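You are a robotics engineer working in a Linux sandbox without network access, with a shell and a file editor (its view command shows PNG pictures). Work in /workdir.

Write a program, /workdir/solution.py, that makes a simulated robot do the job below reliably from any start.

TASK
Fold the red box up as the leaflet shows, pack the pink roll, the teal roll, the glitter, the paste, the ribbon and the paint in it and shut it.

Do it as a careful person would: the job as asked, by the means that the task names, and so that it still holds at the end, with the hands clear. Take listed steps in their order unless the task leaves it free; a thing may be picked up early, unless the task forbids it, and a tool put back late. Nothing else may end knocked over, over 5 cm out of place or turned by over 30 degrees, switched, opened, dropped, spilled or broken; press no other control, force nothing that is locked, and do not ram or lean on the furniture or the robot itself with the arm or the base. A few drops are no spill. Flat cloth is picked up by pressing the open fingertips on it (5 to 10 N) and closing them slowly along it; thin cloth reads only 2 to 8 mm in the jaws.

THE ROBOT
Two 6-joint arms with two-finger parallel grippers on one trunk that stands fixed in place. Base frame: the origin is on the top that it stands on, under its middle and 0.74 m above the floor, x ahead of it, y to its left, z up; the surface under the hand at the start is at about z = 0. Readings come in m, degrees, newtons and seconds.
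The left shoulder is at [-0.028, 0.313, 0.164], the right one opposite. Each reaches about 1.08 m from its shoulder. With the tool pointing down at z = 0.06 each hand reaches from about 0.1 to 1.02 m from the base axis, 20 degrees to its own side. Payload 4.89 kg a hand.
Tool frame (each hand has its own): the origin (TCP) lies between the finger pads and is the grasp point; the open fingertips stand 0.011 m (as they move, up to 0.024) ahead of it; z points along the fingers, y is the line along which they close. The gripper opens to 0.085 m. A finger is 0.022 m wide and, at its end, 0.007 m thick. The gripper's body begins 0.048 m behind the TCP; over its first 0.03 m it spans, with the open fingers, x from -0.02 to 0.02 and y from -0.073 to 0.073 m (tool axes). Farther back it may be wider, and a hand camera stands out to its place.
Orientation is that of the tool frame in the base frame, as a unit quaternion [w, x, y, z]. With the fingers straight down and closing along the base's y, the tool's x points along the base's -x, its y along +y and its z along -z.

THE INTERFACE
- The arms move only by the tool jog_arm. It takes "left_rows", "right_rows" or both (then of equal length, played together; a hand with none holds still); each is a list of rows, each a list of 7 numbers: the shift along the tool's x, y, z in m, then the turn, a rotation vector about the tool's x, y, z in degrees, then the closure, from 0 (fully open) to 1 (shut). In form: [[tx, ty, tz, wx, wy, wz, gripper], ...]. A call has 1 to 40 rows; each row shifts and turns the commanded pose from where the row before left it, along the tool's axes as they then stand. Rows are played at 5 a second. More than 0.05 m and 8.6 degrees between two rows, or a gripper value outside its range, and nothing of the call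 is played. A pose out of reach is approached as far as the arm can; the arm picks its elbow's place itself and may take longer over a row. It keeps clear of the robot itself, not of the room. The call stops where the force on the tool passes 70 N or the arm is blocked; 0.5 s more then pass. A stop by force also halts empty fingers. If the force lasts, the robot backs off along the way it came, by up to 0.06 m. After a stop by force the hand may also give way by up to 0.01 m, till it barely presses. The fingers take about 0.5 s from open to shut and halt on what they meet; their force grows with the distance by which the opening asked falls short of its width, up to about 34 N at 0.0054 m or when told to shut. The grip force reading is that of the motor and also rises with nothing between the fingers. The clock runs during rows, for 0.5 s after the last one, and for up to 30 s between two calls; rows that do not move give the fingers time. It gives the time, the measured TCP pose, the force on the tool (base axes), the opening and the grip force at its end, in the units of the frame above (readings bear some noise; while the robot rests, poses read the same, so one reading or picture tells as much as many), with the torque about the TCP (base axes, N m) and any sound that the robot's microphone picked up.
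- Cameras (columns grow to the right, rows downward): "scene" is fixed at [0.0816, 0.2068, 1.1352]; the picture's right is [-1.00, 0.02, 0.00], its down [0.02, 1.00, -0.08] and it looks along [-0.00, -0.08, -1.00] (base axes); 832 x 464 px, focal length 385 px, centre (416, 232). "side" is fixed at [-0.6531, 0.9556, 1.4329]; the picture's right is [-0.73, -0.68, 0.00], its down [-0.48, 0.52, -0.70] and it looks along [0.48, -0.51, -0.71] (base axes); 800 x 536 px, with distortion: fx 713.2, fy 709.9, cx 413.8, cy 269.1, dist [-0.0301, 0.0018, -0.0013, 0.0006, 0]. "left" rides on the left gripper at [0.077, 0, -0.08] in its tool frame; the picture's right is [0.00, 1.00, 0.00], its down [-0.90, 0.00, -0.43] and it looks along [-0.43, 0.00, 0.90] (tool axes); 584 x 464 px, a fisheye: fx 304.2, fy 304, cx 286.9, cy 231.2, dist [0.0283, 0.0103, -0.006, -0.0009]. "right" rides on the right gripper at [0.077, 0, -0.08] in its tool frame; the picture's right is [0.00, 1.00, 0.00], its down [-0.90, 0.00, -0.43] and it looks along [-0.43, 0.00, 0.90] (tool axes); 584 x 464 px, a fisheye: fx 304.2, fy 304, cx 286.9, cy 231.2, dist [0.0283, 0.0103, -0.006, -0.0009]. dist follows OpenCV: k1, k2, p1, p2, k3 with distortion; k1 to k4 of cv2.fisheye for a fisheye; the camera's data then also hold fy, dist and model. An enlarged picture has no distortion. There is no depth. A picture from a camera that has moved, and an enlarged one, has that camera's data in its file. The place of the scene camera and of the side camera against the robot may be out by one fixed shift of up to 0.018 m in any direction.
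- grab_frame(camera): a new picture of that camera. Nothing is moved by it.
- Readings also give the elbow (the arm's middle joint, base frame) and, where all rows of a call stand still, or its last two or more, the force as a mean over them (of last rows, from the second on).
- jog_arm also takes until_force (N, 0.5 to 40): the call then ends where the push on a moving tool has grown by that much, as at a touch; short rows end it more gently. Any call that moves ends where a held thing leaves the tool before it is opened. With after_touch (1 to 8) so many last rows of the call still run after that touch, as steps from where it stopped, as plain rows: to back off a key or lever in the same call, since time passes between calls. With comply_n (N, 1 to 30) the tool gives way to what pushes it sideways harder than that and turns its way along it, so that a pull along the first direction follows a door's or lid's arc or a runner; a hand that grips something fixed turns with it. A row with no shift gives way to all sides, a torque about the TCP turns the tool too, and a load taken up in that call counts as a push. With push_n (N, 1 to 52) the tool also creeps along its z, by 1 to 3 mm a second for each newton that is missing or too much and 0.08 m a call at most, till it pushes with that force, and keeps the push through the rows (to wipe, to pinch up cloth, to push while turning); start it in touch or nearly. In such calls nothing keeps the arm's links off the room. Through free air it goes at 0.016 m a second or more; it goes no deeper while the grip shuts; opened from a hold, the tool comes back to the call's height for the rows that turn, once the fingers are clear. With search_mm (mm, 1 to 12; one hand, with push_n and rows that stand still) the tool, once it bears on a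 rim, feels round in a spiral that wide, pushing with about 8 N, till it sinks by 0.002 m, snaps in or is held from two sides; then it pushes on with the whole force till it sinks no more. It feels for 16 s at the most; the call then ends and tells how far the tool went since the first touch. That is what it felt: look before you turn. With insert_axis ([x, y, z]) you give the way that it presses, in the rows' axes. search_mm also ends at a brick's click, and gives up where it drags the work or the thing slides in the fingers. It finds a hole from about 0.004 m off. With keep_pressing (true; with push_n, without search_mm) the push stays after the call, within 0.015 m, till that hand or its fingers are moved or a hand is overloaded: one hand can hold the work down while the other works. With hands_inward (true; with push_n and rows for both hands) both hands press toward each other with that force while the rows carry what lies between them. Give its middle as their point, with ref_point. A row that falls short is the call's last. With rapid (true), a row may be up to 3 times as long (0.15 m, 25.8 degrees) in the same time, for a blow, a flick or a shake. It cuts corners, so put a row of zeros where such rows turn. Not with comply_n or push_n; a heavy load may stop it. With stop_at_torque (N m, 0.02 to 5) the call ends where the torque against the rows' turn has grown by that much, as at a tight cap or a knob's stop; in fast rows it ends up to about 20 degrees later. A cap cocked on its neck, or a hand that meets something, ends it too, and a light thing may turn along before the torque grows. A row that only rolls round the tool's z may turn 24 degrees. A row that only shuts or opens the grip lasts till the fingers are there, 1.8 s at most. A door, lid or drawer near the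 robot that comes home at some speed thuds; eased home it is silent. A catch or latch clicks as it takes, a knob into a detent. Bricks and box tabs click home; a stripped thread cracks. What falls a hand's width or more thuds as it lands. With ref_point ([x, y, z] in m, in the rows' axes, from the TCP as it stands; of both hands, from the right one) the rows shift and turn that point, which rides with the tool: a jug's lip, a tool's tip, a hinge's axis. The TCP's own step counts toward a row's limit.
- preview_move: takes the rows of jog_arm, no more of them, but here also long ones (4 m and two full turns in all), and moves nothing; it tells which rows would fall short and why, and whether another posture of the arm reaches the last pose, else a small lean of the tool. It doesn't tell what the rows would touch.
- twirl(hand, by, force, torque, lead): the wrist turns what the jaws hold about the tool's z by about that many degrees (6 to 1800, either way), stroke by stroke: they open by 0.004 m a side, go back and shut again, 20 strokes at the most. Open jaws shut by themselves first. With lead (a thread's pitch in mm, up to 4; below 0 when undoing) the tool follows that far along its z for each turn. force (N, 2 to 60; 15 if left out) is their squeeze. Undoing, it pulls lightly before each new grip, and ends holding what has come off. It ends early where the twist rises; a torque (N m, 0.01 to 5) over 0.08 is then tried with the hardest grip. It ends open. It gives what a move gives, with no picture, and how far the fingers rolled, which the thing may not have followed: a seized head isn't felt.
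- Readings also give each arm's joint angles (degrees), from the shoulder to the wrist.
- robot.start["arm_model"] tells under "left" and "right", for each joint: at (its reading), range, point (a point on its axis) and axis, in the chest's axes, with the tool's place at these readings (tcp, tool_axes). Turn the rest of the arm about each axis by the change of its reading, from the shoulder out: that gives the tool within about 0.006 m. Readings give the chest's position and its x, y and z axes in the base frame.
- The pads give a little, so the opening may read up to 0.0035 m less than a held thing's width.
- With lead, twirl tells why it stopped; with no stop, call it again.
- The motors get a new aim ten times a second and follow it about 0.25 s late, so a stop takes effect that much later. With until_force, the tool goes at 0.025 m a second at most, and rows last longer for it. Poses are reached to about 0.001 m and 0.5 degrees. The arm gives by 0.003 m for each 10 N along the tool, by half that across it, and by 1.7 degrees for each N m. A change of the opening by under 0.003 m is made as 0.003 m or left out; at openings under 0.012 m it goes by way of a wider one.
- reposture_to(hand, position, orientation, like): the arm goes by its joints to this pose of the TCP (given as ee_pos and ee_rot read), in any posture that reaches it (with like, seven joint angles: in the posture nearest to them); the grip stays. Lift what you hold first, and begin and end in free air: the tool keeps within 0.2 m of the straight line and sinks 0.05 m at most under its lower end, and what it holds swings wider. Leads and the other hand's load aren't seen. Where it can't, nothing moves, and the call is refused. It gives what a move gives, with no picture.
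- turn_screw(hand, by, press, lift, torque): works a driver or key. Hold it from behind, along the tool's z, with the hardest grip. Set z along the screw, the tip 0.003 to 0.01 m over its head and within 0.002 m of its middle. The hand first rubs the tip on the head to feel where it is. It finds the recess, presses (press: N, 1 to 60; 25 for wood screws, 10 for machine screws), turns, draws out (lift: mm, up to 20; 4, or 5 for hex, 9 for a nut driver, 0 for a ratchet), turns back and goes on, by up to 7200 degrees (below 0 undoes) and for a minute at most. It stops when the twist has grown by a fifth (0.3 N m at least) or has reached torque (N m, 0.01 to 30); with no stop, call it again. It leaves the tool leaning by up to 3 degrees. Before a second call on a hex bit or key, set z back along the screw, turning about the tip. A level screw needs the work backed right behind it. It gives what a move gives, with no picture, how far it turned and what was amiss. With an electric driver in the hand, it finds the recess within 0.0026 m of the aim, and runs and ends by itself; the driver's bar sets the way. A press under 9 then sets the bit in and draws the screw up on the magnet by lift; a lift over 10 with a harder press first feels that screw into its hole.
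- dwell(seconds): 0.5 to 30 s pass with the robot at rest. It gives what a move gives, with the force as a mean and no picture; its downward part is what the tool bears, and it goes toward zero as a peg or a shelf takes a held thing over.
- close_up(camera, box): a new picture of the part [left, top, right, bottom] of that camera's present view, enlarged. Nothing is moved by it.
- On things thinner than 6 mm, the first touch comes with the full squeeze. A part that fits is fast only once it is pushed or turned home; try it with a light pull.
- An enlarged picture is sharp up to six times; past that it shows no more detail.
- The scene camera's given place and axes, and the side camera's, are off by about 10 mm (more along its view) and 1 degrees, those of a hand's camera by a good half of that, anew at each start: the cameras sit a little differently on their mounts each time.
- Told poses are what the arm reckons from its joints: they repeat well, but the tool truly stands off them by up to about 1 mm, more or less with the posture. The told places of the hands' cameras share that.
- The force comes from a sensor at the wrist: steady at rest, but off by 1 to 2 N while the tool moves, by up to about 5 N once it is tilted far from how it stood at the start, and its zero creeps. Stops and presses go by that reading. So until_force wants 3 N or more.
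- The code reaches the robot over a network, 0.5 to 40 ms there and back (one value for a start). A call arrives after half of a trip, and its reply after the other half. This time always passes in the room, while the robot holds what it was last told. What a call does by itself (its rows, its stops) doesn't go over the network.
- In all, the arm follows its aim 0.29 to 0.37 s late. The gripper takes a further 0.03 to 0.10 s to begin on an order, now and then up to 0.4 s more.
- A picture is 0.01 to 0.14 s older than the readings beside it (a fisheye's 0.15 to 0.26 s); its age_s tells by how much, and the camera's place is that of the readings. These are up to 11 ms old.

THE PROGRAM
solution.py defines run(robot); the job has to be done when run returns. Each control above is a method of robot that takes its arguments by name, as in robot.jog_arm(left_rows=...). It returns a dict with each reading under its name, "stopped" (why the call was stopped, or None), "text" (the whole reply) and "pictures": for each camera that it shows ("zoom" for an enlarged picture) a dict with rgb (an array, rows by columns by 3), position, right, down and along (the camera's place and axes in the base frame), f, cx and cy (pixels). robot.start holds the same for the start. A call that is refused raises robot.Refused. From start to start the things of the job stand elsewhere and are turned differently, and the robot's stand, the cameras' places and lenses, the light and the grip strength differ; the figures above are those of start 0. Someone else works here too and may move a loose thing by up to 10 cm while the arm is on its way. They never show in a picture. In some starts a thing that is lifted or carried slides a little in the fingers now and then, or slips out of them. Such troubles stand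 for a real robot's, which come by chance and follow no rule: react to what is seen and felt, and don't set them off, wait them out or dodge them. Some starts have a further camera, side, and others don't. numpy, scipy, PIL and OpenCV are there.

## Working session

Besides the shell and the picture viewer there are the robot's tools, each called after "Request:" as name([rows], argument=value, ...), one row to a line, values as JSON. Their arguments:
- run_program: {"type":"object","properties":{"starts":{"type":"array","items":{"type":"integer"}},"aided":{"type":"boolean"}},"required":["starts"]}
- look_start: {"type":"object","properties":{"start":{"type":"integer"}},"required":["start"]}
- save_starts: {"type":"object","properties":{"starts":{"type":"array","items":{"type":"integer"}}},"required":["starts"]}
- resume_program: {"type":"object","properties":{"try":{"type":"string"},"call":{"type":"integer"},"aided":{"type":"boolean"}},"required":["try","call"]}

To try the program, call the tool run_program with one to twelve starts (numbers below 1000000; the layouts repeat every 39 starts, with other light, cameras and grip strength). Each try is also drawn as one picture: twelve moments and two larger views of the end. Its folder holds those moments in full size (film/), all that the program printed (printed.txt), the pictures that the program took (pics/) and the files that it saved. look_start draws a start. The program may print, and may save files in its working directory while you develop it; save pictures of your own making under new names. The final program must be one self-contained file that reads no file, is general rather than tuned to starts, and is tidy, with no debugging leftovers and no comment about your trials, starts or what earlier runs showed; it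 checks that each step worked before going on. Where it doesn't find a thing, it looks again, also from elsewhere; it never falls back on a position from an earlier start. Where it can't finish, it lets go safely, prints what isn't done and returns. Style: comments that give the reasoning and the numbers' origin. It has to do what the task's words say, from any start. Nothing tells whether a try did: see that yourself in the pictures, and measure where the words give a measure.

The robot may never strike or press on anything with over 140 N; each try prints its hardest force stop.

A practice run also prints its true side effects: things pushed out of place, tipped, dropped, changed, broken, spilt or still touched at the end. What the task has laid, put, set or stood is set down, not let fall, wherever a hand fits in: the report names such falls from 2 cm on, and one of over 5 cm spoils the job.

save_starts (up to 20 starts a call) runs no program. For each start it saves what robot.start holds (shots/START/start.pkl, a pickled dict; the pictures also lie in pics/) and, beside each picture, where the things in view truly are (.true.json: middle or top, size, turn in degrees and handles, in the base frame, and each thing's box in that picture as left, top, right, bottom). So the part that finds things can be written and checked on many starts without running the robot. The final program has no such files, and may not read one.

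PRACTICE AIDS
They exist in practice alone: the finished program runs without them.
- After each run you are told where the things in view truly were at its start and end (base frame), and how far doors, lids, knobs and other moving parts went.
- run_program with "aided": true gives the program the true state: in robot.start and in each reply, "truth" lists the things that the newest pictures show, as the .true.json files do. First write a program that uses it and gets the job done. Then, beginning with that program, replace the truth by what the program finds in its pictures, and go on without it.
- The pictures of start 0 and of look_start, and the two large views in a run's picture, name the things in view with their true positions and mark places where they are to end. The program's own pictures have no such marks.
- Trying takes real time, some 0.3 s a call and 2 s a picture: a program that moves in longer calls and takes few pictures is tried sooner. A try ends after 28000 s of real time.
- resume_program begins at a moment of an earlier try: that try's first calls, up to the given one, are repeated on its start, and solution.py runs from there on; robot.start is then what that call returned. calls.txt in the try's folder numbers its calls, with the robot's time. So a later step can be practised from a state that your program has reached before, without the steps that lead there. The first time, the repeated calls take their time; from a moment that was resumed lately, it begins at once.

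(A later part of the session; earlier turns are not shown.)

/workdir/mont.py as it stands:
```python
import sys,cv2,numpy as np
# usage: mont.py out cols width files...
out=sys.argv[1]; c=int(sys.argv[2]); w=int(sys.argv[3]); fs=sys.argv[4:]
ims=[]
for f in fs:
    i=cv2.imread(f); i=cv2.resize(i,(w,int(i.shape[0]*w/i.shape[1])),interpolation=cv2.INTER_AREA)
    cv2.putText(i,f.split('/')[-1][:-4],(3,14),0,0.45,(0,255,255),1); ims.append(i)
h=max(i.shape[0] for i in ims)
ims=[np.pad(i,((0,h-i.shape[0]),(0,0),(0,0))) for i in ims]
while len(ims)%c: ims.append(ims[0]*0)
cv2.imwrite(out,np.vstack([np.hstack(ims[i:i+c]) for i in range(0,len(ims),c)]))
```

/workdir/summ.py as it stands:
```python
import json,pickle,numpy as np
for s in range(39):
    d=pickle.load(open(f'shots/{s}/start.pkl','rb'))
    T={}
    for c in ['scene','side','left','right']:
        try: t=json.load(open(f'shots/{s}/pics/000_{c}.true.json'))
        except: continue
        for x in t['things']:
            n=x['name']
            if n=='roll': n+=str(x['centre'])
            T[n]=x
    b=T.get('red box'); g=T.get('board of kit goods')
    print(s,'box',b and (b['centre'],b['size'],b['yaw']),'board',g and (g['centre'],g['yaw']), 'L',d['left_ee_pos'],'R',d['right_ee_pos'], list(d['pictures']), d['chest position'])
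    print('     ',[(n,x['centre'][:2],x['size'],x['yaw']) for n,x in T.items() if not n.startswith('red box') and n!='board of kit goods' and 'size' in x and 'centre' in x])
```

View /tmp/m.png

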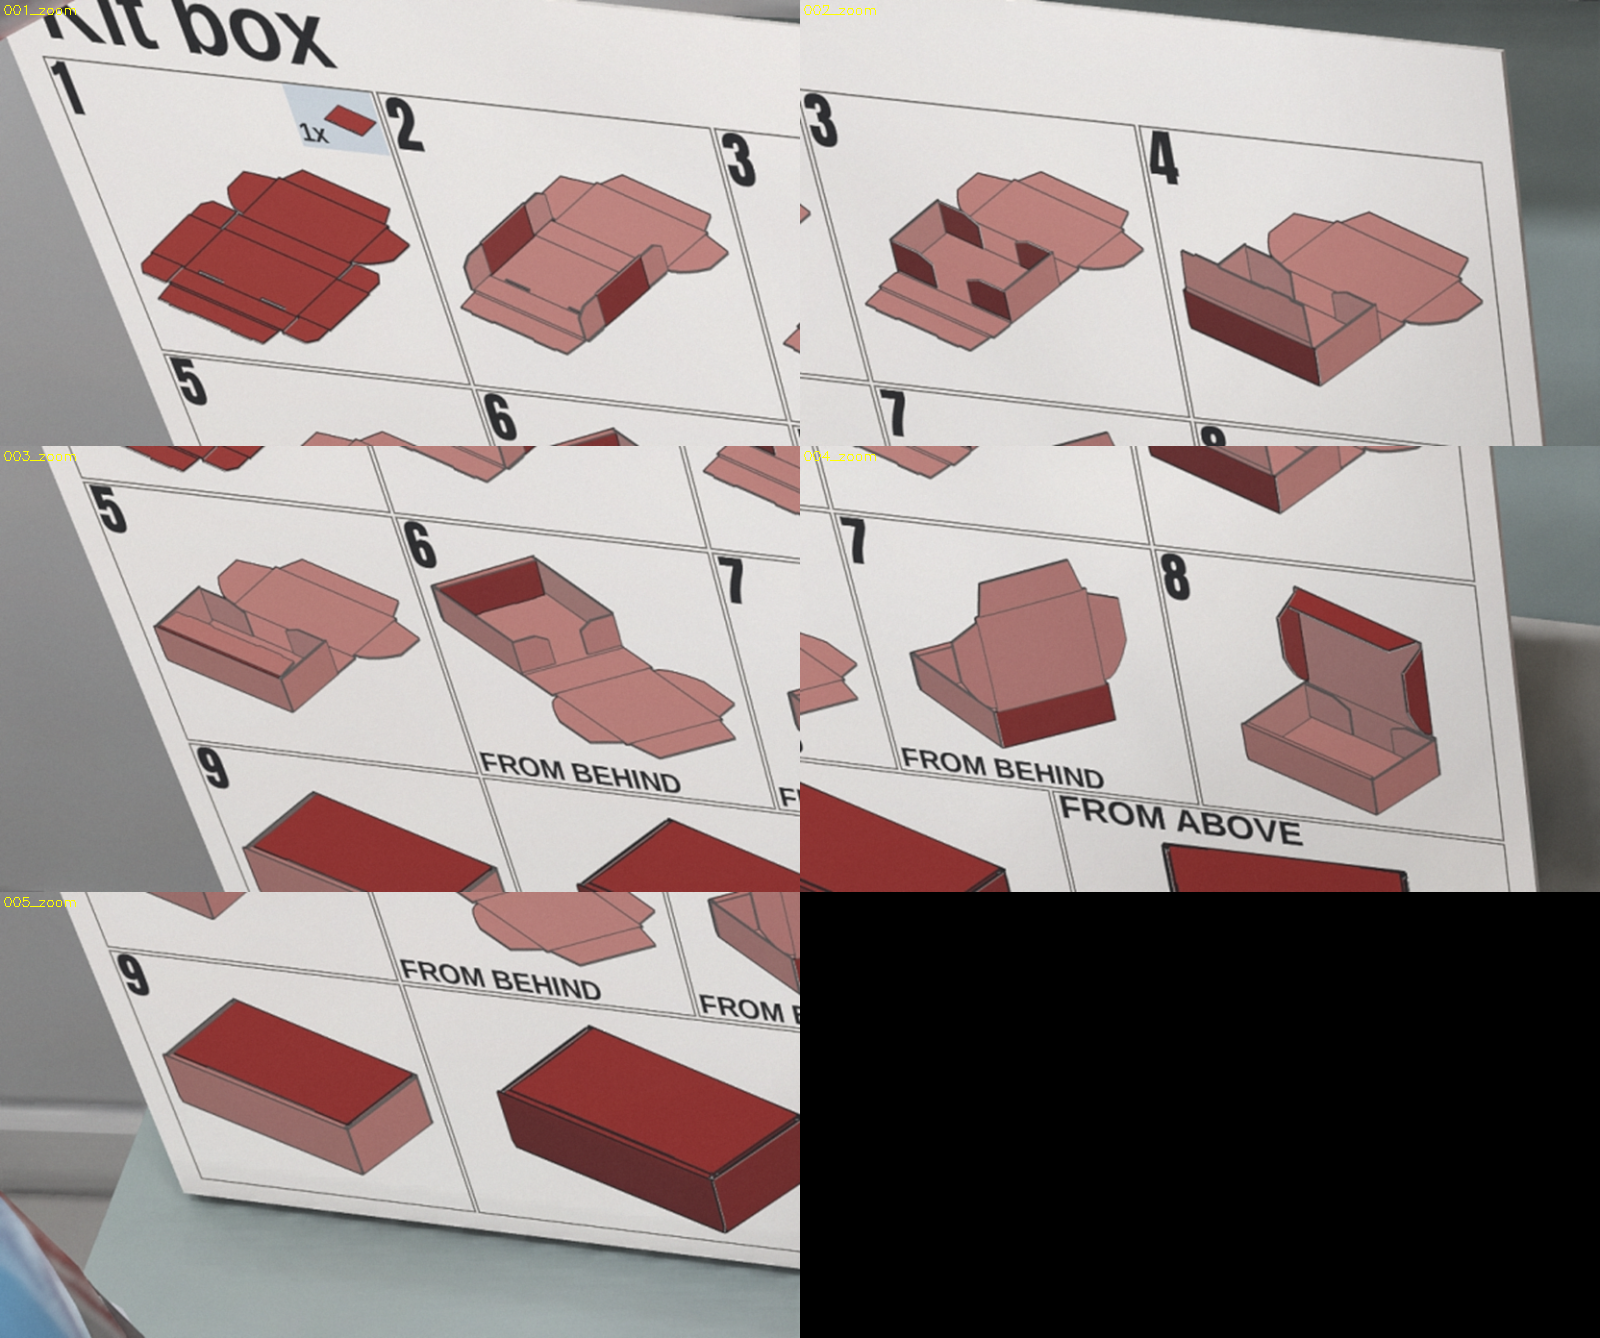

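View /tmp/m2.png

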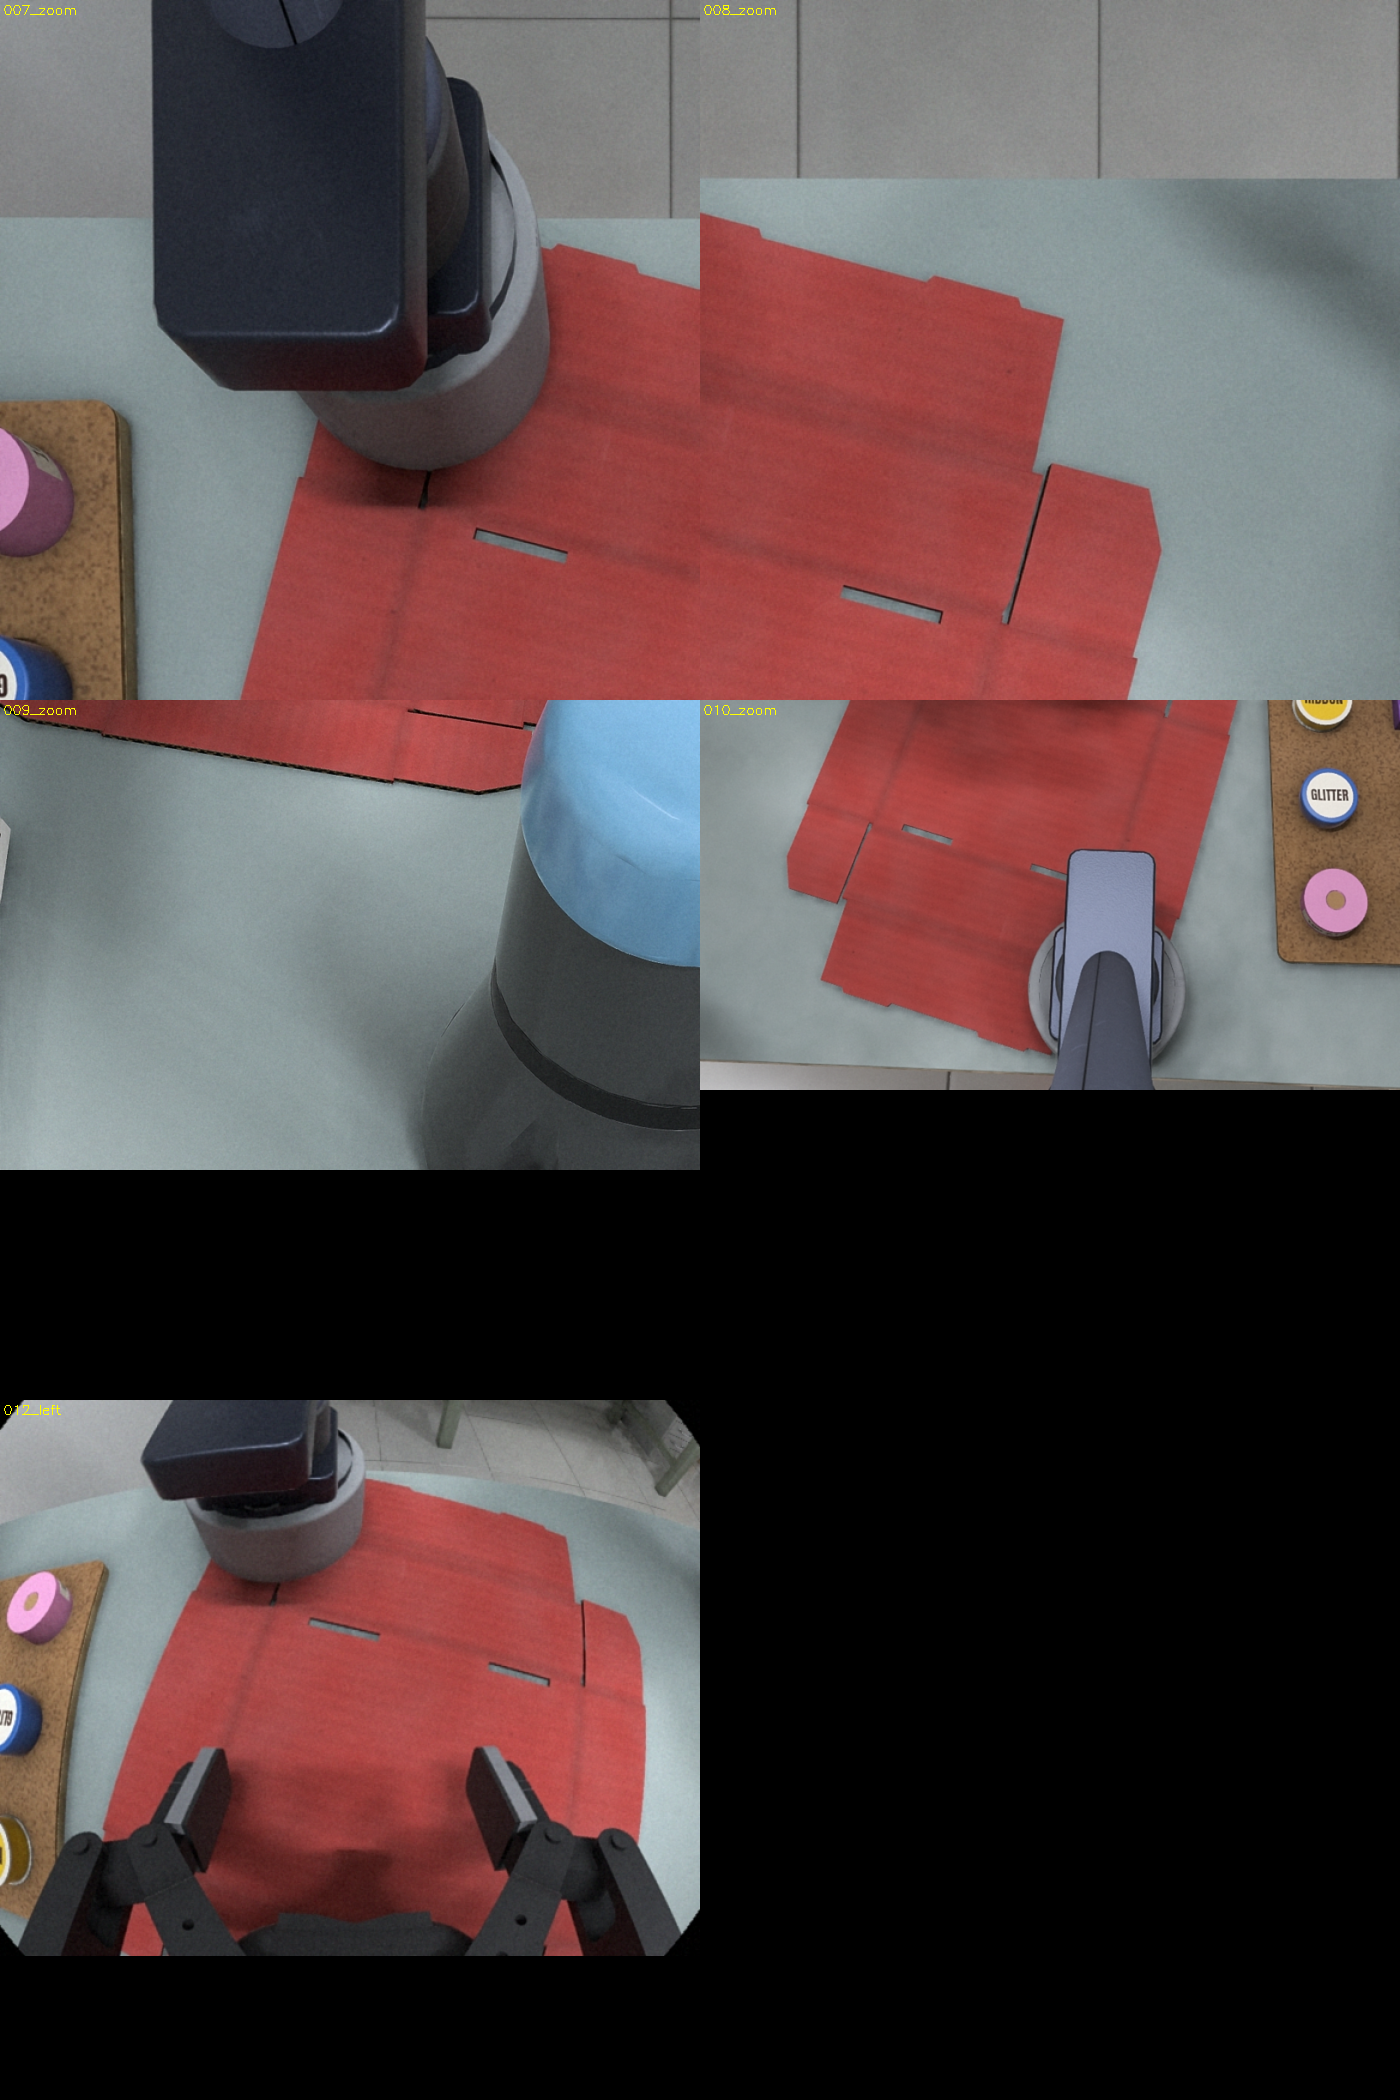

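```bash
cd /workdir
cat > lib.py <<'E'
import numpy as np, os, sys, time
from scipy.spatial.transform import Rotation as Rot
np.set_printoptions(precision=4,suppress=True,linewidth=160)
DOWN=np.diag([-1.,1,-1])
def A(*a): return np.array(a,float)
def unit(v): v=np.asarray(v,float); return v/np.linalg.norm(v)
def rot(ax,deg):
    ax={'x':(1,0,0),'y':(0,1,0),'z':(0,0,1)}.get(ax) if isinstance(ax,str) else ax
    return Rot.from_rotvec(unit(ax)*np.radians(deg)).as_matrix()
def pose(r,h):
    q=r[h+'_ee_rot']; return np.array(r[h+'_ee_pos']),Rot.from_quat([q[1],q[2],q[3],q[0]]).as_matrix()
SHORT={'red box right side':'Rs','red box left side':'Ls','red box right back ear':'Rb','red box left back ear':'Lb','red box right front ear':'Rf','red box left front ear':'Lf','red box front wall':'F','red box wall top':'T','red box inner wall':'I','red box back wall':'B','red box lid':'Lid','red box lid flap':'Fl','red box right lid wing':'Rw','red box left lid wing':'Lw'}
class Rig:
    def __init__(s,robot):
        s.robot=robot; s.r=robot.start; s.cmd={}; s.g={}; s.truth={}
        for h in('left','right'):
            s.cmd[h]=pose(s.r,h); s.g[h]=float(np.clip(1-s.r[h+'_grip_width']/0.085,0,1))
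            if s.g[h]>0.97: s.g[h]=1.
        s.note(s.r)
    def note(s,r):
        s.seen=set()
        for t in r.get('truth') or []: s.truth[t['name']]=t; s.seen.add(t['name'])
    def sync(s,h): s.cmd[h]=pose(s.r,h)
    def play(s,paths,**kw):
        """paths: hand -> list of (p,R,g) one per row"""
        n=max(len(v) for v in paths.values())
        paths={h:list(v)+[v[-1]]*(n-len(v)) for h,v in paths.items()}
        for a in range(0,n,40):
            args={}
            for h,v in paths.items():
                p0,R0=s.cmd[h]; rows=[]
                for p,R,g in v[a:a+40]:
                    rows.append([*map(float,R0.T@(p-p0)),*map(float,np.degrees(Rot.from_matrix(R0.T@R).as_rotvec())),float(g)])
                    p0,R0=p,R
                args[h+'_rows']=rows; s.cmd[h]=(p0,R0); s.g[h]=g
            s.r=s.robot.jog_arm(**args,**kw)
            if s.r['stopped'] or 'push_n' in kw:
                for h in paths: s.sync(h)
                if s.r['stopped']:
                    print('  STOP',s.r['stopped'][:150]); return False
        return True
    def line(s,h,keys,step=0.04,dstep=8):
        p0,R0=s.cmd[h]; g0=s.g[h]; out=[]
        for k in keys:
            p1=p0 if k[0] is None else np.asarray(k[0],float); R1=R0 if len(k)<2 or k[1] is None else k[1]; g1=g0 if len(k)<3 or k[2] is None else k[2]
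            st=k[3] if len(k)>3 else step
            rv=Rot.from_matrix(R0.T@R1).as_rotvec()
            n=int(max(1,np.ceil(np.linalg.norm(p1-p0)/st-1e-6),np.ceil(np.degrees(np.linalg.norm(rv))/dstep)))
            for i in range(1,n+1): out.append((p0+(p1-p0)*i/n,R0@Rot.from_rotvec(rv*i/n).as_matrix(),g1))
            p0,R0,g0=p1,R1,g1
        return out
    def go(s,h,*keys,step=0.04,**kw): return s.play({h:s.line(h,keys,step)},**kw)
    def go2(s,kl,kr,step=0.04,**kw): return s.play({'left':s.line('left',kl,step),'right':s.line('right',kr,step)},**kw)
    def F(s,h): return np.array(s.r[h+'_wrist_force'])
    def P(s,h): return np.array(s.r[h+'_ee_pos'])
    def say(s,tag,hs=('left','right')):
        print(tag,'t=%.1f'%s.r['time'],' | '.join('%s p%s e%s F%s w%.1f'%(h[0],np.round(s.P(h)*1000,1),np.round((s.P(h)-s.cmd[h][0])*1000,1),s.F(h),s.r[h+'_grip_width']*1000) for h in hs))
    def look(s,cam='scene',at=None,size=0.25,tag=''):
        if at is None or cam in('left','right'): x=s.robot.grab_frame(camera=cam)
        else:
            c=s.cams[cam]; d=np.asarray(at)-c['position']; z=d@c['along']; u=c['cx']+c['f']*(d@c['right'])/z; v=c['cy']+c['f']*(d@c['down'])/z; w=c['f']*size/z/2
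            H,W=c['rgb'].shape[:2]; hh=w*H/W
            x=s.robot.close_up(camera=cam,box=[int(max(0,u-w)),int(max(0,v-hh)),int(min(W,u+w)),int(min(H,v+hh))])
        s.note(x); s.tell(tag); return x
    def tell(s,tag=''):
        b=s.truth.get('red box')
        print('  T',tag,('box %s %s tilt %s'%(b['centre'],b['yaw']+90,b['tilt']) if 'red box' in s.seen else ''),' '.join('%s=%.0f'%(SHORT.get(n,n),t['now']) for n,t in s.truth.items() if n in s.seen and 'now' in t))
    def frame(s):
        b=s.truth['red box']; c=A(*b['centre'][:2],0); return c,rot('z',b['yaw']+90)
def load_cams(start):
    import pickle
    return pickle.load(open(f'/workdir/shots/{start}/start.pkl','rb'))['pictures']
E
cat > solution.py <<'E'
import sys; sys.path.insert(0,'/workdir')
from lib import *
def run(robot):
    g=Rig(robot); g.cams=load_cams(1); c,B=g.frame()
    # touch the table and the card
    p=c+B@A(0.05,0,0)
    g.go('left',(p+A(0,0,0.1),DOWN,1),(p+A(0,0,0.035),)); g.say('over')
    g.go('left',(p+A(0,0,0.015),),step=0.002,until_force=4); g.say('touch'); print(g.r['text'])
    g.go('left',(None,),(None,),(None,)); g.say('still')
    for i in range(4):
        g.go('left',(g.cmd['left'][0]-A(0,0,0.001),),(None,),(None,)); g.say('press')
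    for i in range(3):
        g.go('left',(g.cmd['left'][0]+A(0.003,0,0),),(None,),(None,)); g.say('slide')
    g.go('left',(g.cmd['left'][0]+A(0.05,0,0),),step=0.01); g.say('slide'); g.look('left')
    g.go('left',(g.cmd['left'][0]+A(0.07,-0.03,0),rot('z',15)@DOWN),step=0.01); g.say('slide'); g.look('left');g.look()
    g.look('side')
E
```

```text
(no output)
```

Request:
run_program(starts=[1], aided=true)

```text
start 1: the program ran to its end; ended at 18 s after 16 calls; force stops 0; side effects: kit box back is still touched; picture: runs/005_start1/film.png
truly, at the start (base frame, m): red box middle [0.154, 0.068, 0.002], turned -105.0 degrees; roll middle [0.065, -0.15, 0.017], turned -89.0 degrees; red box inside top [0.156, 0.067, 0.003], turned -105.0 degrees; roll middle [0.066, -0.226, 0.017], turned -89.0 degrees; glitter middle [0.137, -0.149, 0.018], turned -89.0 degrees; paste middle [0.138, -0.225, 0.018], turned -89.0 degrees; ribbon middle [0.209, -0.148, 0.017], turned -89.0 degrees; paint middle [0.21, -0.224, 0.017], turned -89.0 degrees; red box lid flap middle [0.422, -0.003, 0.002], turned to 0.0 degrees (shut 90.0, open 0.0); red box lid middle [0.337, 0.019, 0.002], turned to 0.0 degrees (shut 90.0, open 0.0); red box right lid wing middle [0.314, -0.08, 0.002], turned to 0.0 degrees (shut 90.0, open 0.0); red box left lid wing middle [0.366, 0.116, 0.002], turned to 0.0 degrees (shut 90.0, open 0.0); red box back wall middle [0.248, 0.043, 0.002], turned to -0.0 degrees (shut 90.0, open 0.0); red box right back ear middle [0.219, -0.065, 0.002], turned to 0.0 degrees (shut 90.0, open 0.0); red box left back ear middle [0.277, 0.151, 0.002], turned to 0.0 degrees (shut 90.0, open 0.0); board of kit goods middle [0.137,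 -0.187, 0.004], turned -89.0 degrees
truly, at the end (base frame, m): red box middle [0.235, 0.036, 0.002], turned -100.0 degrees; roll middle [0.065, -0.15, 0.017], turned -89.0 degrees; red box inside top [0.237, 0.035, 0.003], turned -100.0 degrees; roll middle [0.066, -0.226, 0.017], turned -89.0 degrees; glitter middle [0.137, -0.149, 0.018], turned -89.0 degrees; paste middle [0.138, -0.225, 0.018], turned -89.0 degrees; ribbon middle [0.209, -0.148, 0.017], turned -89.0 degrees; paint middle [0.21, -0.224, 0.017], turned -89.0 degrees; red box back wall middle [0.331, 0.019, 0.002], turned to 0.0 degrees (shut 90.0, open 0.0); red box lid middle [0.422, 0.003, 0.002], turned to 0.0 degrees (shut 90.0, open 0.0); red box left back ear middle [0.35, 0.13, 0.002], turned to 0.2 degrees (shut 90.0, open 0.0); red box right back ear middle [0.311, -0.091, 0.002], turned to 0.2 degrees (shut 90.0, open 0.0); red box left lid wing middle [0.442, 0.103, 0.002], turned to 0.1 degrees (shut 90.0, open 0.0); red box right lid wing middle [0.407, -0.097, 0.002], turned to 0.1 degrees (shut 90.0, open 0.0); red box left side middle [0.254, 0.146, 0.002], turned to 0.2 degrees (shut 90.0, open 0.0); red box right side middle [0.216, -0.075, 0.002], turned to 0.2 degrees (shut 90.0, open 0.0)
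truly, parts that move: red box lid flap turns from 90 (shut) to 0 (open) degrees: 0 at the start, 0 to 0 on the way, 0 at the end; red box lid turns from 90 (shut) to 0 (open) degrees: 0 at the start, 0 to 0 on the way, 0 at the end; red box right lid wing turns from 90 (shut) to 0 (open) degrees: 0 at the start, 0 to 0.1 on the way, 0.1 at the end; red box left lid wing turns from 90 (shut) to 0 (open) degrees: 0 at the start, 0 to 0.1 on the way, 0.1 at the end; red box back wall turns from 90 (shut) to 0 (open) degrees: -0 at the start, -0 to 0.1 on the way, 0 at the end; red box right back ear turns from 90 (shut) to 0 (open) degrees: 0 at the start, 0 to 0.2 on the way, 0.2 at the end; red box left back ear turns from 90 (shut) to 0 (open) degrees: 0 at the start, 0 to 0.2 on the way, 0.2 at the end; red box right side turns from 90 (shut) to 0 (open) degrees: -0 at the start, -0 to 0.2 on the way, 0.2 at the end
sp_force: 28.9
left_joint angles: [48.8, 5.4, 0.0, 138.9, 144.2, 90.0, 48.8]
left_elbow: [0.0809, 0.3852, 0.5869]
right_ee_pos: [0.3075, -0.3625, 0.3301]
right_ee_rot: [0.003, 0.0, 1.0, -0.002]
right_wrist_force: [0.0, 0.1, -0.3]
right_ft_torque: [-0.01, -0.01, 0.01]
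right_grip_width: 0.0851
right_grasp_force: 0.0
right_joint angles: [-18.6, -39.3, 0.0, 117.7, 78.8, 90.1, -18.6]
right_elbow: [-0.193, -0.327, 0.4931]
left joints allow a turn about the tool's z of: [220.0, -120.0]
chest position: [0.0, -0.0, 0.164]
chest axes: [[1.0, 0.0, 0.0], [0.0, 1.0, 0.0], [0.0, 0.0, 1.0]]
head pan, tilt: [2.4, 65.3]
stopped in row 6 (left hand): the force on the tool changed by as much as was asked; the commanded pose now lies on the row's line, as far along as the tool got
still t=5.7 l p[201.8  54.2  26.5] e[0.  0.  0.1] F[ 0.4 -0.2  1. ] w0.0 | r p[ 307.5 -362.5  330.1] e[0. 0. 0.] F[-0.1 -0.2  0.1] w85.1
press t=7.0 l p[201.8  54.2  26.4] e[0. 0. 1.] F[0.  0.3 3.3] w0.0 | r p[ 307.5 -362.5  330.1] e[0. 0. 0.] F[ 0.1  0.  -0.2] w85.1
press t=8.2 l p[201.8  54.2  26.3] e[0.  0.  1.9] F[-0.6  1.   6.4] w0.0 | r p[ 307.5 -362.5  330.1] e[0. 0. 0.] F[ 0.   0.  -0.2] w85.1
press t=9.4 l p[201.8  54.2  26.2] e[0.  0.  2.8] F[-1.2  1.6  9.3] w0.0 | r p[ 307.5 -362.5  330.1] e[0. 0. 0.] F[ 0.   0.1 -0.3] w85.1
press t=10.7 l p[201.8  54.2  26.2] e[0.  0.  3.8] F[-1.7  2.5 12.3] w0.0 | r p[ 307.5 -362.5  330.1] e[0. 0. 0.] F[ 0.1 -0.1  0. ] w85.1
slide t=11.9 l p[204.   54.   26.5] e[-0.8 -0.2  4.1] F[-5.   0.7 12.9] w0.0 | r p[ 307.5 -362.5  330.1] e[0. 0. 0.] F[ 0.  -0.1 -0.1] w85.1
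slide t=13.1 l p[207.3  54.   26.4] e[-0.5 -0.2  4. ] F[-5.2  0.9 13.1] w0.0 | r p[ 307.5 -362.5  330.1] e[0. 0. 0.] F[-0.2  0.  -0.2] w85.1
slide t=14.4 l p[210.3  53.7  26.6] e[-0.5 -0.5  4.2] F[-5.2 -1.1 12. ] w0.0 | r p[ 307.5 -362.5  330.1] e[0. 0. 0.] F[ 0.  -0.1 -0.1] w85.1
slide t=16.0 l p[260.8  54.1  26.7] e[-0.  -0.1  4.3] F[-5.6  0.6 12.9] w0.0 | r p[ 307.5 -362.5  330.1] e[0. 0. 0.] F[-0.1 -0.1 -0.1] w85.1
  T  box [0.191, 0.063, 0.002] -15.0 tilt 0 Lid=-0 Rw=0 Lw=0 B=0 Rb=0 Lb=0 Ls=0 Rs=0
slide t=18.3 l p[330.4  24.5  26.6] e[-0.4  0.3  4.2] F[-5.5  3.  14.6] w0.0 | r p[ 307.5 -362.6  330.2] e[ 0.  -0.1  0.1] F[-0.2  0.   0. ] w85.1
  T  box [0.235, 0.036, 0.002] -10.0 tilt 0 Lid=0 Rw=0 Lw=0 B=0 Rb=0 Lb=0 Ls=0 Rs=0
  T  box [0.235, 0.036, 0.002] -10.0 tilt 0 Lid=0 Rw=0 Lw=0 B=0 Rb=0 Lb=0 Ls=0 Rs=0
  T  box [0.235, 0.036, 0.002] -10.0 tilt 0 Lid=0 Rw=0 Lw=0 B=0 Rb=0 Lb=0 Ls=0 Rs=0
```

View /workdir/runs/005_start1/film.png

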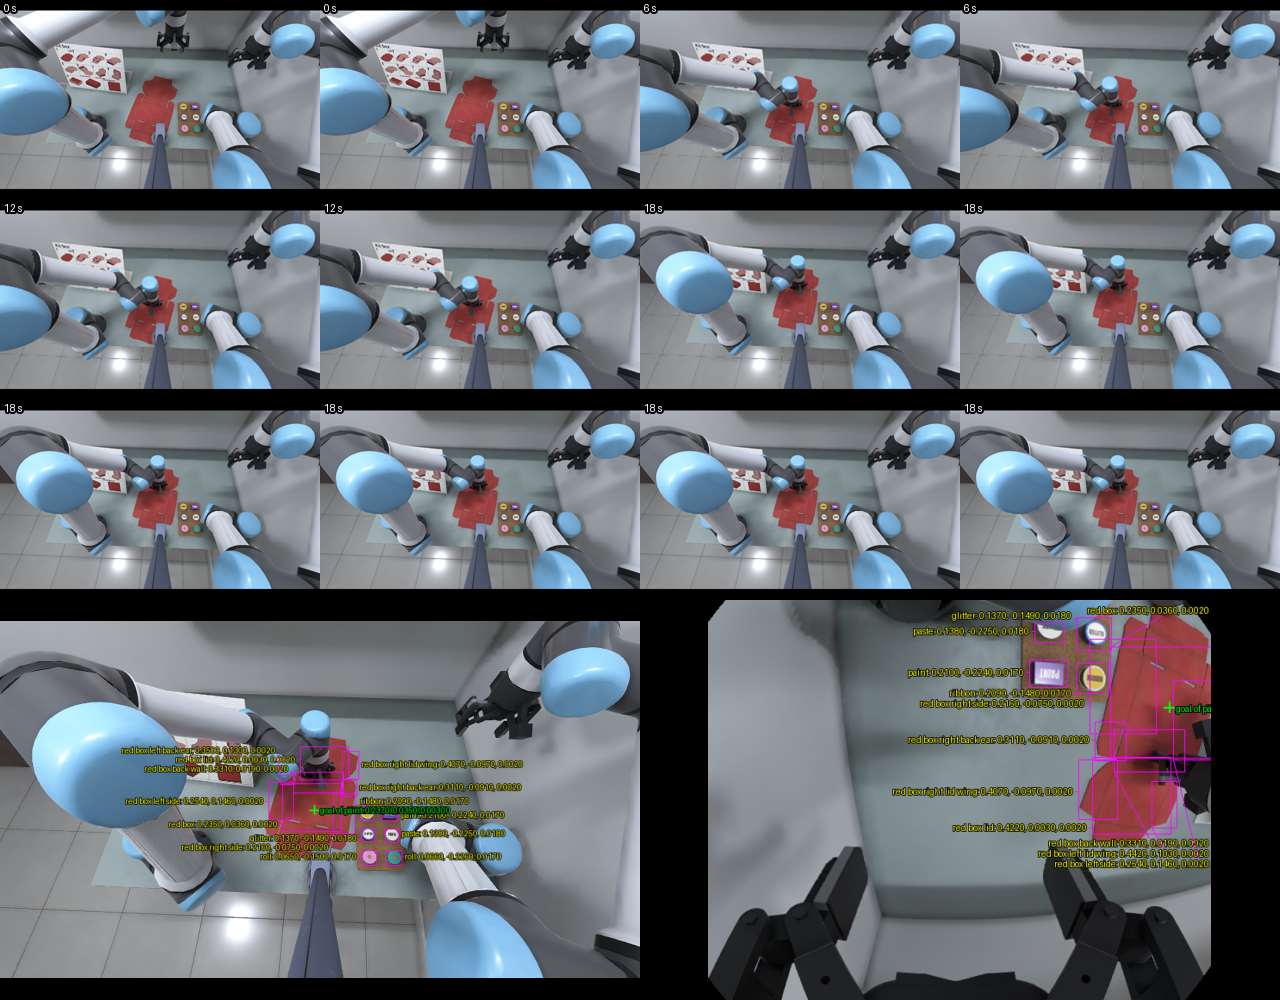

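```bash
cd /workdir; head -8 runs/005_start1/printed.txt; ls runs/005_start1/film runs/005_start1/pics; python3 -c "
import cv2,glob; print(cv2.imread(glob.glob('runs/005_start1/film/*')[0]).shape)"
```

```text
over t=2.7 l p[201.4  54.9  34.7] e[-0.9 -0.2 -0.3] F[ 0.2 -0.1  0.3] w0.0 | r p[ 307.5 -362.5  330.1] e[0. 0. 0.] F[ 0.1  0.1 -0.1] w85.1
  STOP stopped in row 6 (left hand): the force on the tool changed by as much as was asked; the commanded pose now lies on the row's line, as far along as th
touch t=4.5 l p[201.8  54.2  26.4] e[0. 0. 0.] F[ 0.3 -0.2  1.1] w0.0 | r p[ 307.5 -362.5  330.1] e[0. 0. 0.] F[ 0.   0.1 -0.3] w85.1
time: 4.5
left_ee_pos: [0.2018, 0.0542, 0.0264]
left_ee_rot: [-0.001, 0.0, 1.0, 0.0]
left_wrist_force: [0.3, -0.2, 1.1]
left_ft_torque: [0.01, 0.01, 0.01]
runs/005_start1/film:
00_0s.png
01_0s.png
02_6s.png
03_6s.png
04_12s.png
05_12s.png
06_18s.png
07_18s.png
08_18s.png
09_18s.png
10_18s.png
11_18s.png

runs/005_start1/pics:
000_left.json
000_left.png
000_right.json
000_right.png
000_scene.json
000_scene.png
000_side.json
000_side.png
014_left.json
014_left.png
017_left.json
017_left.png
018_scene.json
018_scene.png
019_side.json
019_side.png
(400, 640, 3)
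```

```bash
cd /workdir; cat > solution.py <<'E'
import sys; sys.path.insert(0,'/workdir')
from lib import *
TIP=0.0236
def run(robot):
    g=Rig(robot); g.cams=load_cams(1); c,B=g.frame()
    W=lambda u,v,z: c+B@A(u,v,z)
    RL=B@DOWN
    # right holds the lid
    g.go2([(W(0,0.16,0.30),RL,1),(W(0,0.16,0.1),)],[(W(0.16,-0.2,0.25),B@DOWN,1),(W(0.16,-0.04,0.15),),(W(0.16,-0.04,0.035),)])
    g.go('right',(W(0.16,-0.04,0.003+TIP-0.008),),(None,),step=0.004); g.say('hold')
    g.go('left',(W(0,0.06,0.05),),(W(0,0.06,0.003+TIP-0.002),None,None,0.005),(None,)); g.say('press')
    g.go('left',(W(0.02,0.06,0.003+TIP-0.002),None,None,0.005)); g.say('slide card')
    g.go('left',(W(0.0,0.06,0.003+TIP-0.002),None,None,0.005)); g.say('slide card')
    g.go('left',(W(0.0,0.06,0.04),),(W(0.0,0.16,0.04),),(W(0,0.16,TIP-0.002),None,None,0.005),(None,)); g.say('table')
    g.go('left',(W(0.02,0.16,TIP-0.002),None,None,0.005)); g.say('slide table')
    g.go('left',(W(0.0,0.16,TIP-0.002),None,None,0.005)); g.say('slide table')
    g.go('left',(W(0.0,0.16,TIP+0.0007),),(None,)); g.say('hover')
    g.go('left',(W(0.0,0.13,TIP+0.0007),),step=0.002,until_force=4); g.say('edge')
    g.look('side',W(0,0.12,0.02),0.2)
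    p=B.T@(g.cmd['left'][0]-c); print(p)
    L=0.051
    for a in [0,3,6,10,15,20,30,40]:
        r=L-0.0015
        q=A(p[0],p[1]-L+r*np.cos(np.radians(a)),p[2]+r*np.sin(np.radians(a)))
        g.go('left',(c+B@q,),(None,),(None,),step=0.003); g.say('arc%d'%a)
        if a in(6,15,40): g.look('side',W(0,0.12,0.02),0.2); g.look('left')
E
```

```text
(no output)
```

Request:
run_program(starts=[1], aided=true)

```text
start 1: the program ran to its end; ended at 30 s after 25 calls; force stops 0; side effects: none; picture: runs/006_start1/film.png
truly, at the start (base frame, m): red box middle [0.154, 0.068, 0.002], turned -105.0 degrees; roll middle [0.065, -0.15, 0.017], turned -89.0 degrees; red box inside top [0.156, 0.067, 0.003], turned -105.0 degrees; roll middle [0.066, -0.226, 0.017], turned -89.0 degrees; glitter middle [0.137, -0.149, 0.018], turned -89.0 degrees; paste middle [0.138, -0.225, 0.018], turned -89.0 degrees; ribbon middle [0.209, -0.148, 0.017], turned -89.0 degrees; paint middle [0.21, -0.224, 0.017], turned -89.0 degrees; red box lid flap middle [0.422, -0.003, 0.002], turned to 0.0 degrees (shut 90.0, open 0.0); red box lid middle [0.337, 0.019, 0.002], turned to 0.0 degrees (shut 90.0, open 0.0); red box right lid wing middle [0.314, -0.08, 0.002], turned to 0.0 degrees (shut 90.0, open 0.0); red box left lid wing middle [0.366, 0.116, 0.002], turned to 0.0 degrees (shut 90.0, open 0.0); red box back wall middle [0.248, 0.043, 0.002], turned to -0.0 degrees (shut 90.0, open 0.0); red box right back ear middle [0.219, -0.065, 0.002], turned to 0.0 degrees (shut 90.0, open 0.0); red box left back ear middle [0.277, 0.151, 0.002], turned to 0.0 degrees (shut 90.0, open 0.0); board of kit goods middle [0.137, -0.187, 0.004], turned -89.0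 degrees
truly, at the end (base frame, m): red box middle [0.148, 0.069, 0.002], turned -105.0 degrees; roll middle [0.065, -0.15, 0.017], turned -89.0 degrees; red box inside top [0.15, 0.069, 0.003], turned -105.0 degrees; roll middle [0.066, -0.226, 0.017], turned -89.0 degrees; glitter middle [0.137, -0.149, 0.018], turned -89.0 degrees; paste middle [0.138, -0.225, 0.018], turned -89.0 degrees; ribbon middle [0.209, -0.148, 0.017], turned -89.0 degrees; paint middle [0.21, -0.224, 0.017], turned -89.0 degrees; red box left side middle [0.176, 0.178, 0.002], turned to 0.2 degrees (shut 90.0, open 0.0); red box left back ear middle [0.27, 0.153, 0.002], turned to 0.2 degrees (shut 90.0, open 0.0); red box left front ear middle [0.082, 0.202, 0.002], turned to 0.0 degrees (shut 90.0, open 0.0); red box back wall middle [0.242, 0.045, 0.002], turned to -0.0 degrees (shut 90.0, open 0.0); red box front wall middle [0.054, 0.094, 0.002], turned to 0.0 degrees (shut 90.0, open 0.0); red box wall top middle [0.026, 0.101, 0.002], turned to 0.0 degrees (shut 90.0, open 0.0); red box left lid wing middle [0.36, 0.119, 0.002], turned to 0.0 degrees (shut 90.0, open 0.0); red box inner wall middle [-0.001, 0.108, 0.002], turned to -0.0 degrees (shut 90.0, open 0.0)
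truly, parts that move: red box lid flap turns from 90 (shut) to 0 (open) degrees: 0 at the start, 0 to 0 on the way, 0 at the end; red box lid turns from 90 (shut) to 0 (open) degrees: 0 at the start, 0 to 0 on the way, 0 at the end; red box right lid wing turns from 90 (shut) to 0 (open) degrees: 0 at the start, 0 to 0 on the way, 0 at the end; red box left lid wing turns from 90 (shut) to 0 (open) degrees: 0 at the start, 0 to 0 on the way, 0 at the end; red box back wall turns from 90 (shut) to 0 (open) degrees: -0 at the start, -0 to -0 on the way, -0 at the end; red box right back ear turns from 90 (shut) to 0 (open) degrees: 0 at the start, 0 to 0 on the way, 0 at the end; red box left back ear turns from 90 (shut) to 0 (open) degrees: 0 at the start, 0 to 0.2 on the way, 0.2 at the end; red box left side turns from 90 (shut) to 0 (open) degrees: -0 at the start, -0 to 0.2 on the way, 0.2 at the end
.0
table t=11.2 l p[196.7 220.6  38.9] e[ 1.3 -1.9 17.3] F[ 0.1 -0.2  0.2] w0.0 | r p[ 268.3 -195.5  258.8] e[ 0.2 -0.1  0.3] F[-0.6 -0.3  0. ] w0.0
slide table t=12.7 l p[216.4 215.2  38.6] e[ 1.7 -2.2 17. ] F[-0.6  0.3  0.4] w0.0 | r p[ 268.4 -195.7  258.8] e[ 0.3 -0.3  0.3] F[-0.6 -0.5  0. ] w0.0
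slide table t=14.1 l p[196.8 220.4  38.5] e[ 1.4 -2.1 16.9] F[ 0.2 -0.2  0.2] w0.0 | r p[ 268.3 -195.6  258.7] e[ 0.2 -0.2  0.2] F[-0.9 -0.4  0.1] w0.0
hover t=15.2 l p[196.9 220.6  41.4] e[ 1.5 -1.9 17.1] F[ 0.1 -0.3 -0.1] w0.0 | r p[ 268.3 -195.6  258.7] e[ 0.2 -0.2  0.2] F[-0.8 -0.5  0.1] w0.0
edge t=18.8 l p[189.1 191.6  41.1] e[ 1.5 -2.  16.8] F[0.2 0.3 0.4] w0.0 | r p[ 268.4 -195.6  258.7] e[ 0.3 -0.2  0.2] F[-0.7 -0.4  0.3] w0.0
  T  box [0.148, 0.069, 0.002] -15.0 tilt 0 Lw=0 B=-0 Lb=0 Ls=0 Lf=0 F=0 T=0 I=-0
[-0.      0.13    0.0243]
arc0 t=20.1 l p[189.2 189.6  41.2] e[ 1.9 -2.5 16.9] F[ 0.1 -0.3 -0.2] w0.0 | r p[ 268.4 -195.6  258.7] e[ 0.3 -0.2  0.2] F[-0.7 -0.3 -0.1] w0.0
arc3 t=21.3 l p[189.2 189.7  44.1] e[ 2.  -2.4 17.2] F[0.1 0.  0.6] w0.0 | r p[ 268.3 -195.6  258.7] e[ 0.2 -0.2  0.2] F[-0.8 -0.1  0.1] w0.0
arc6 t=22.5 l p[189.2 189.7  46.7] e[ 2.  -2.2 17.2] F[-0.3 -0.1  0.1] w0.0 | r p[ 268.3 -195.6  258.7] e[ 0.2 -0.2  0.2] F[-0.5 -0.2  0.1] w0.0
  T  box [0.148, 0.069, 0.002] -15.0 tilt 0 Lw=0 B=-0 Lb=0 Ls=0 Lf=0 F=0 T=0 I=-0
  T  box [0.148, 0.069, 0.002] -15.0 tilt 0 Lw=0 B=-0 Lb=0 Ls=0 Lf=0 F=0 T=0 I=-0
arc10 t=24.1 l p[189.2 189.6  50.6] e[ 2.1 -1.8 17.7] F[0.  0.1 0. ] w0.0 | r p[ 268.3 -195.6  258.7] e[ 0.2 -0.2  0.2] F[-0.7 -0.2  0.1] w0.0
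arc15 t=25.5 l p[188.6 188.8  54.7] e[ 1.8 -1.7 17.6] F[ 0.   0.2 -0.1] w0.0 | r p[ 268.3 -195.6  258.7] e[ 0.2 -0.2  0.2] F[-0.7 -0.1 -0.1] w0.0
  T  box [0.148, 0.069, 0.002] -15.0 tilt 0 Lw=0 B=-0 Lb=0 Ls=0 Lf=0 F=0 T=0 I=-0
  T  box [0.148, 0.069, 0.002] -15.0 tilt 0 Lw=0 B=-0 Lb=0 Ls=0 Lf=0 F=0 T=0 I=-0
arc20 t=27.0 l p[188.6 186.8  58.8] e[ 2.1 -2.4 17.6] F[ 0.2  0.3 -0.2] w0.0 | r p[ 268.3 -195.6  258.7] e[ 0.2 -0.2  0.2] F[-0.8 -0.3  0.1] w0.0
arc30 t=28.6 l p[187.7 183.9  66.2] e[ 2.2 -1.8 17.2] F[ 0.3  0.3 -0.1] w0.0 | r p[ 268.3 -195.6  258.7] e[ 0.2 -0.2  0.2] F[-0.8 -0.2  0.1] w0.0
arc40 t=30.3 l p[185.8 179.7  73.3] e[ 1.5 -1.2 17.2] F[ 0.7  0.4 -0.1] w0.0 | r p[ 268.3 -195.6  258.7] e[ 0.2 -0.2  0.2] F[-0.6 -0.2  0.1] w0.0
  T  box [0.148, 0.069, 0.002] -15.0 tilt 0 Lw=0 B=-0 Lb=0 Ls=0 Lf=0 F=0 T=0 I=-0
  T  box [0.148, 0.069, 0.002] -15.0 tilt 0 Lw=0 B=-0 Lb=0 Ls=0 Lf=0 F=0 T=0 I=-0
```

```bash
cd /workdir; head -8 runs/006_start1/printed.txt | cut -c1-400; python3 mont.py /tmp/m.png 2 600 runs/006_start1/film/0[25]* $(ls runs/006_start1/pics/*zoom.png | head -2)
```

```text
  STOP stopped in row 7 (right hand): the arm was blocked; the commanded pose is now the measured one
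  STOP stopped in row 4 (right hand): the arm was blocked (forearm on something outside); the commanded pose is now the measured one
hold t=3.1 l p[276.9 108.8 312.9] e[ 1.2 -1.2 -0.1] F[-0.3  0.4  0.2] w0.0 | r p[ 268.1 -195.4  258.5] e[0. 0. 0.] F[-0.9 -0.3  0.1] w0.0
press t=6.7 l p[170.6 124.1  26.5] e[ 1.1 -1.9  1.9] F[-1.   1.3  6.5] w0.0 | r p[ 268.3 -195.5  258.6] e[ 0.2 -0.1  0.1] F[-0.5 -0.3  0. ] w0.0
slide card t=8.2 l p[189.9 118.9  26.6] e[ 1.1 -1.9  2. ] F[-3.3  2.2  8.4] w0.0 | r p[ 268.3 -195.5  258.6] e[ 0.2 -0.1  0.1] F[-0.6 -0.2  0.1] w0.0
slide card t=9.6 l p[172.4 123.7  26.7] e[ 2.9 -2.3  2.1] F[ 2.5 -0.6  6.5] w0.0 | r p[ 268.3 -195.5  258.5] e[ 0.2 -0.1  0. ] F[-0.6 -0.3  0.1] w0.0
table t=11.2 l p[196.7 220.6  38.9] e[ 1.3 -1.9 17.3] F[ 0.1 -0.2  0.2] w0.0 | r p[ 268.3 -195.5  258.8] e[ 0.2 -0.1  0.3] F[-0.6 -0.3  0. ] w0.0
slide table t=12.7 l p[216.4 215.2  38.6] e[ 1.7 -2.2 17. ] F[-0.6  0.3  0.4] w0.0 | r p[ 268.4 -195.7  258.8] e[ 0.3 -0.3  0.3] F[-0.6 -0.5  0. ] w0.0
```

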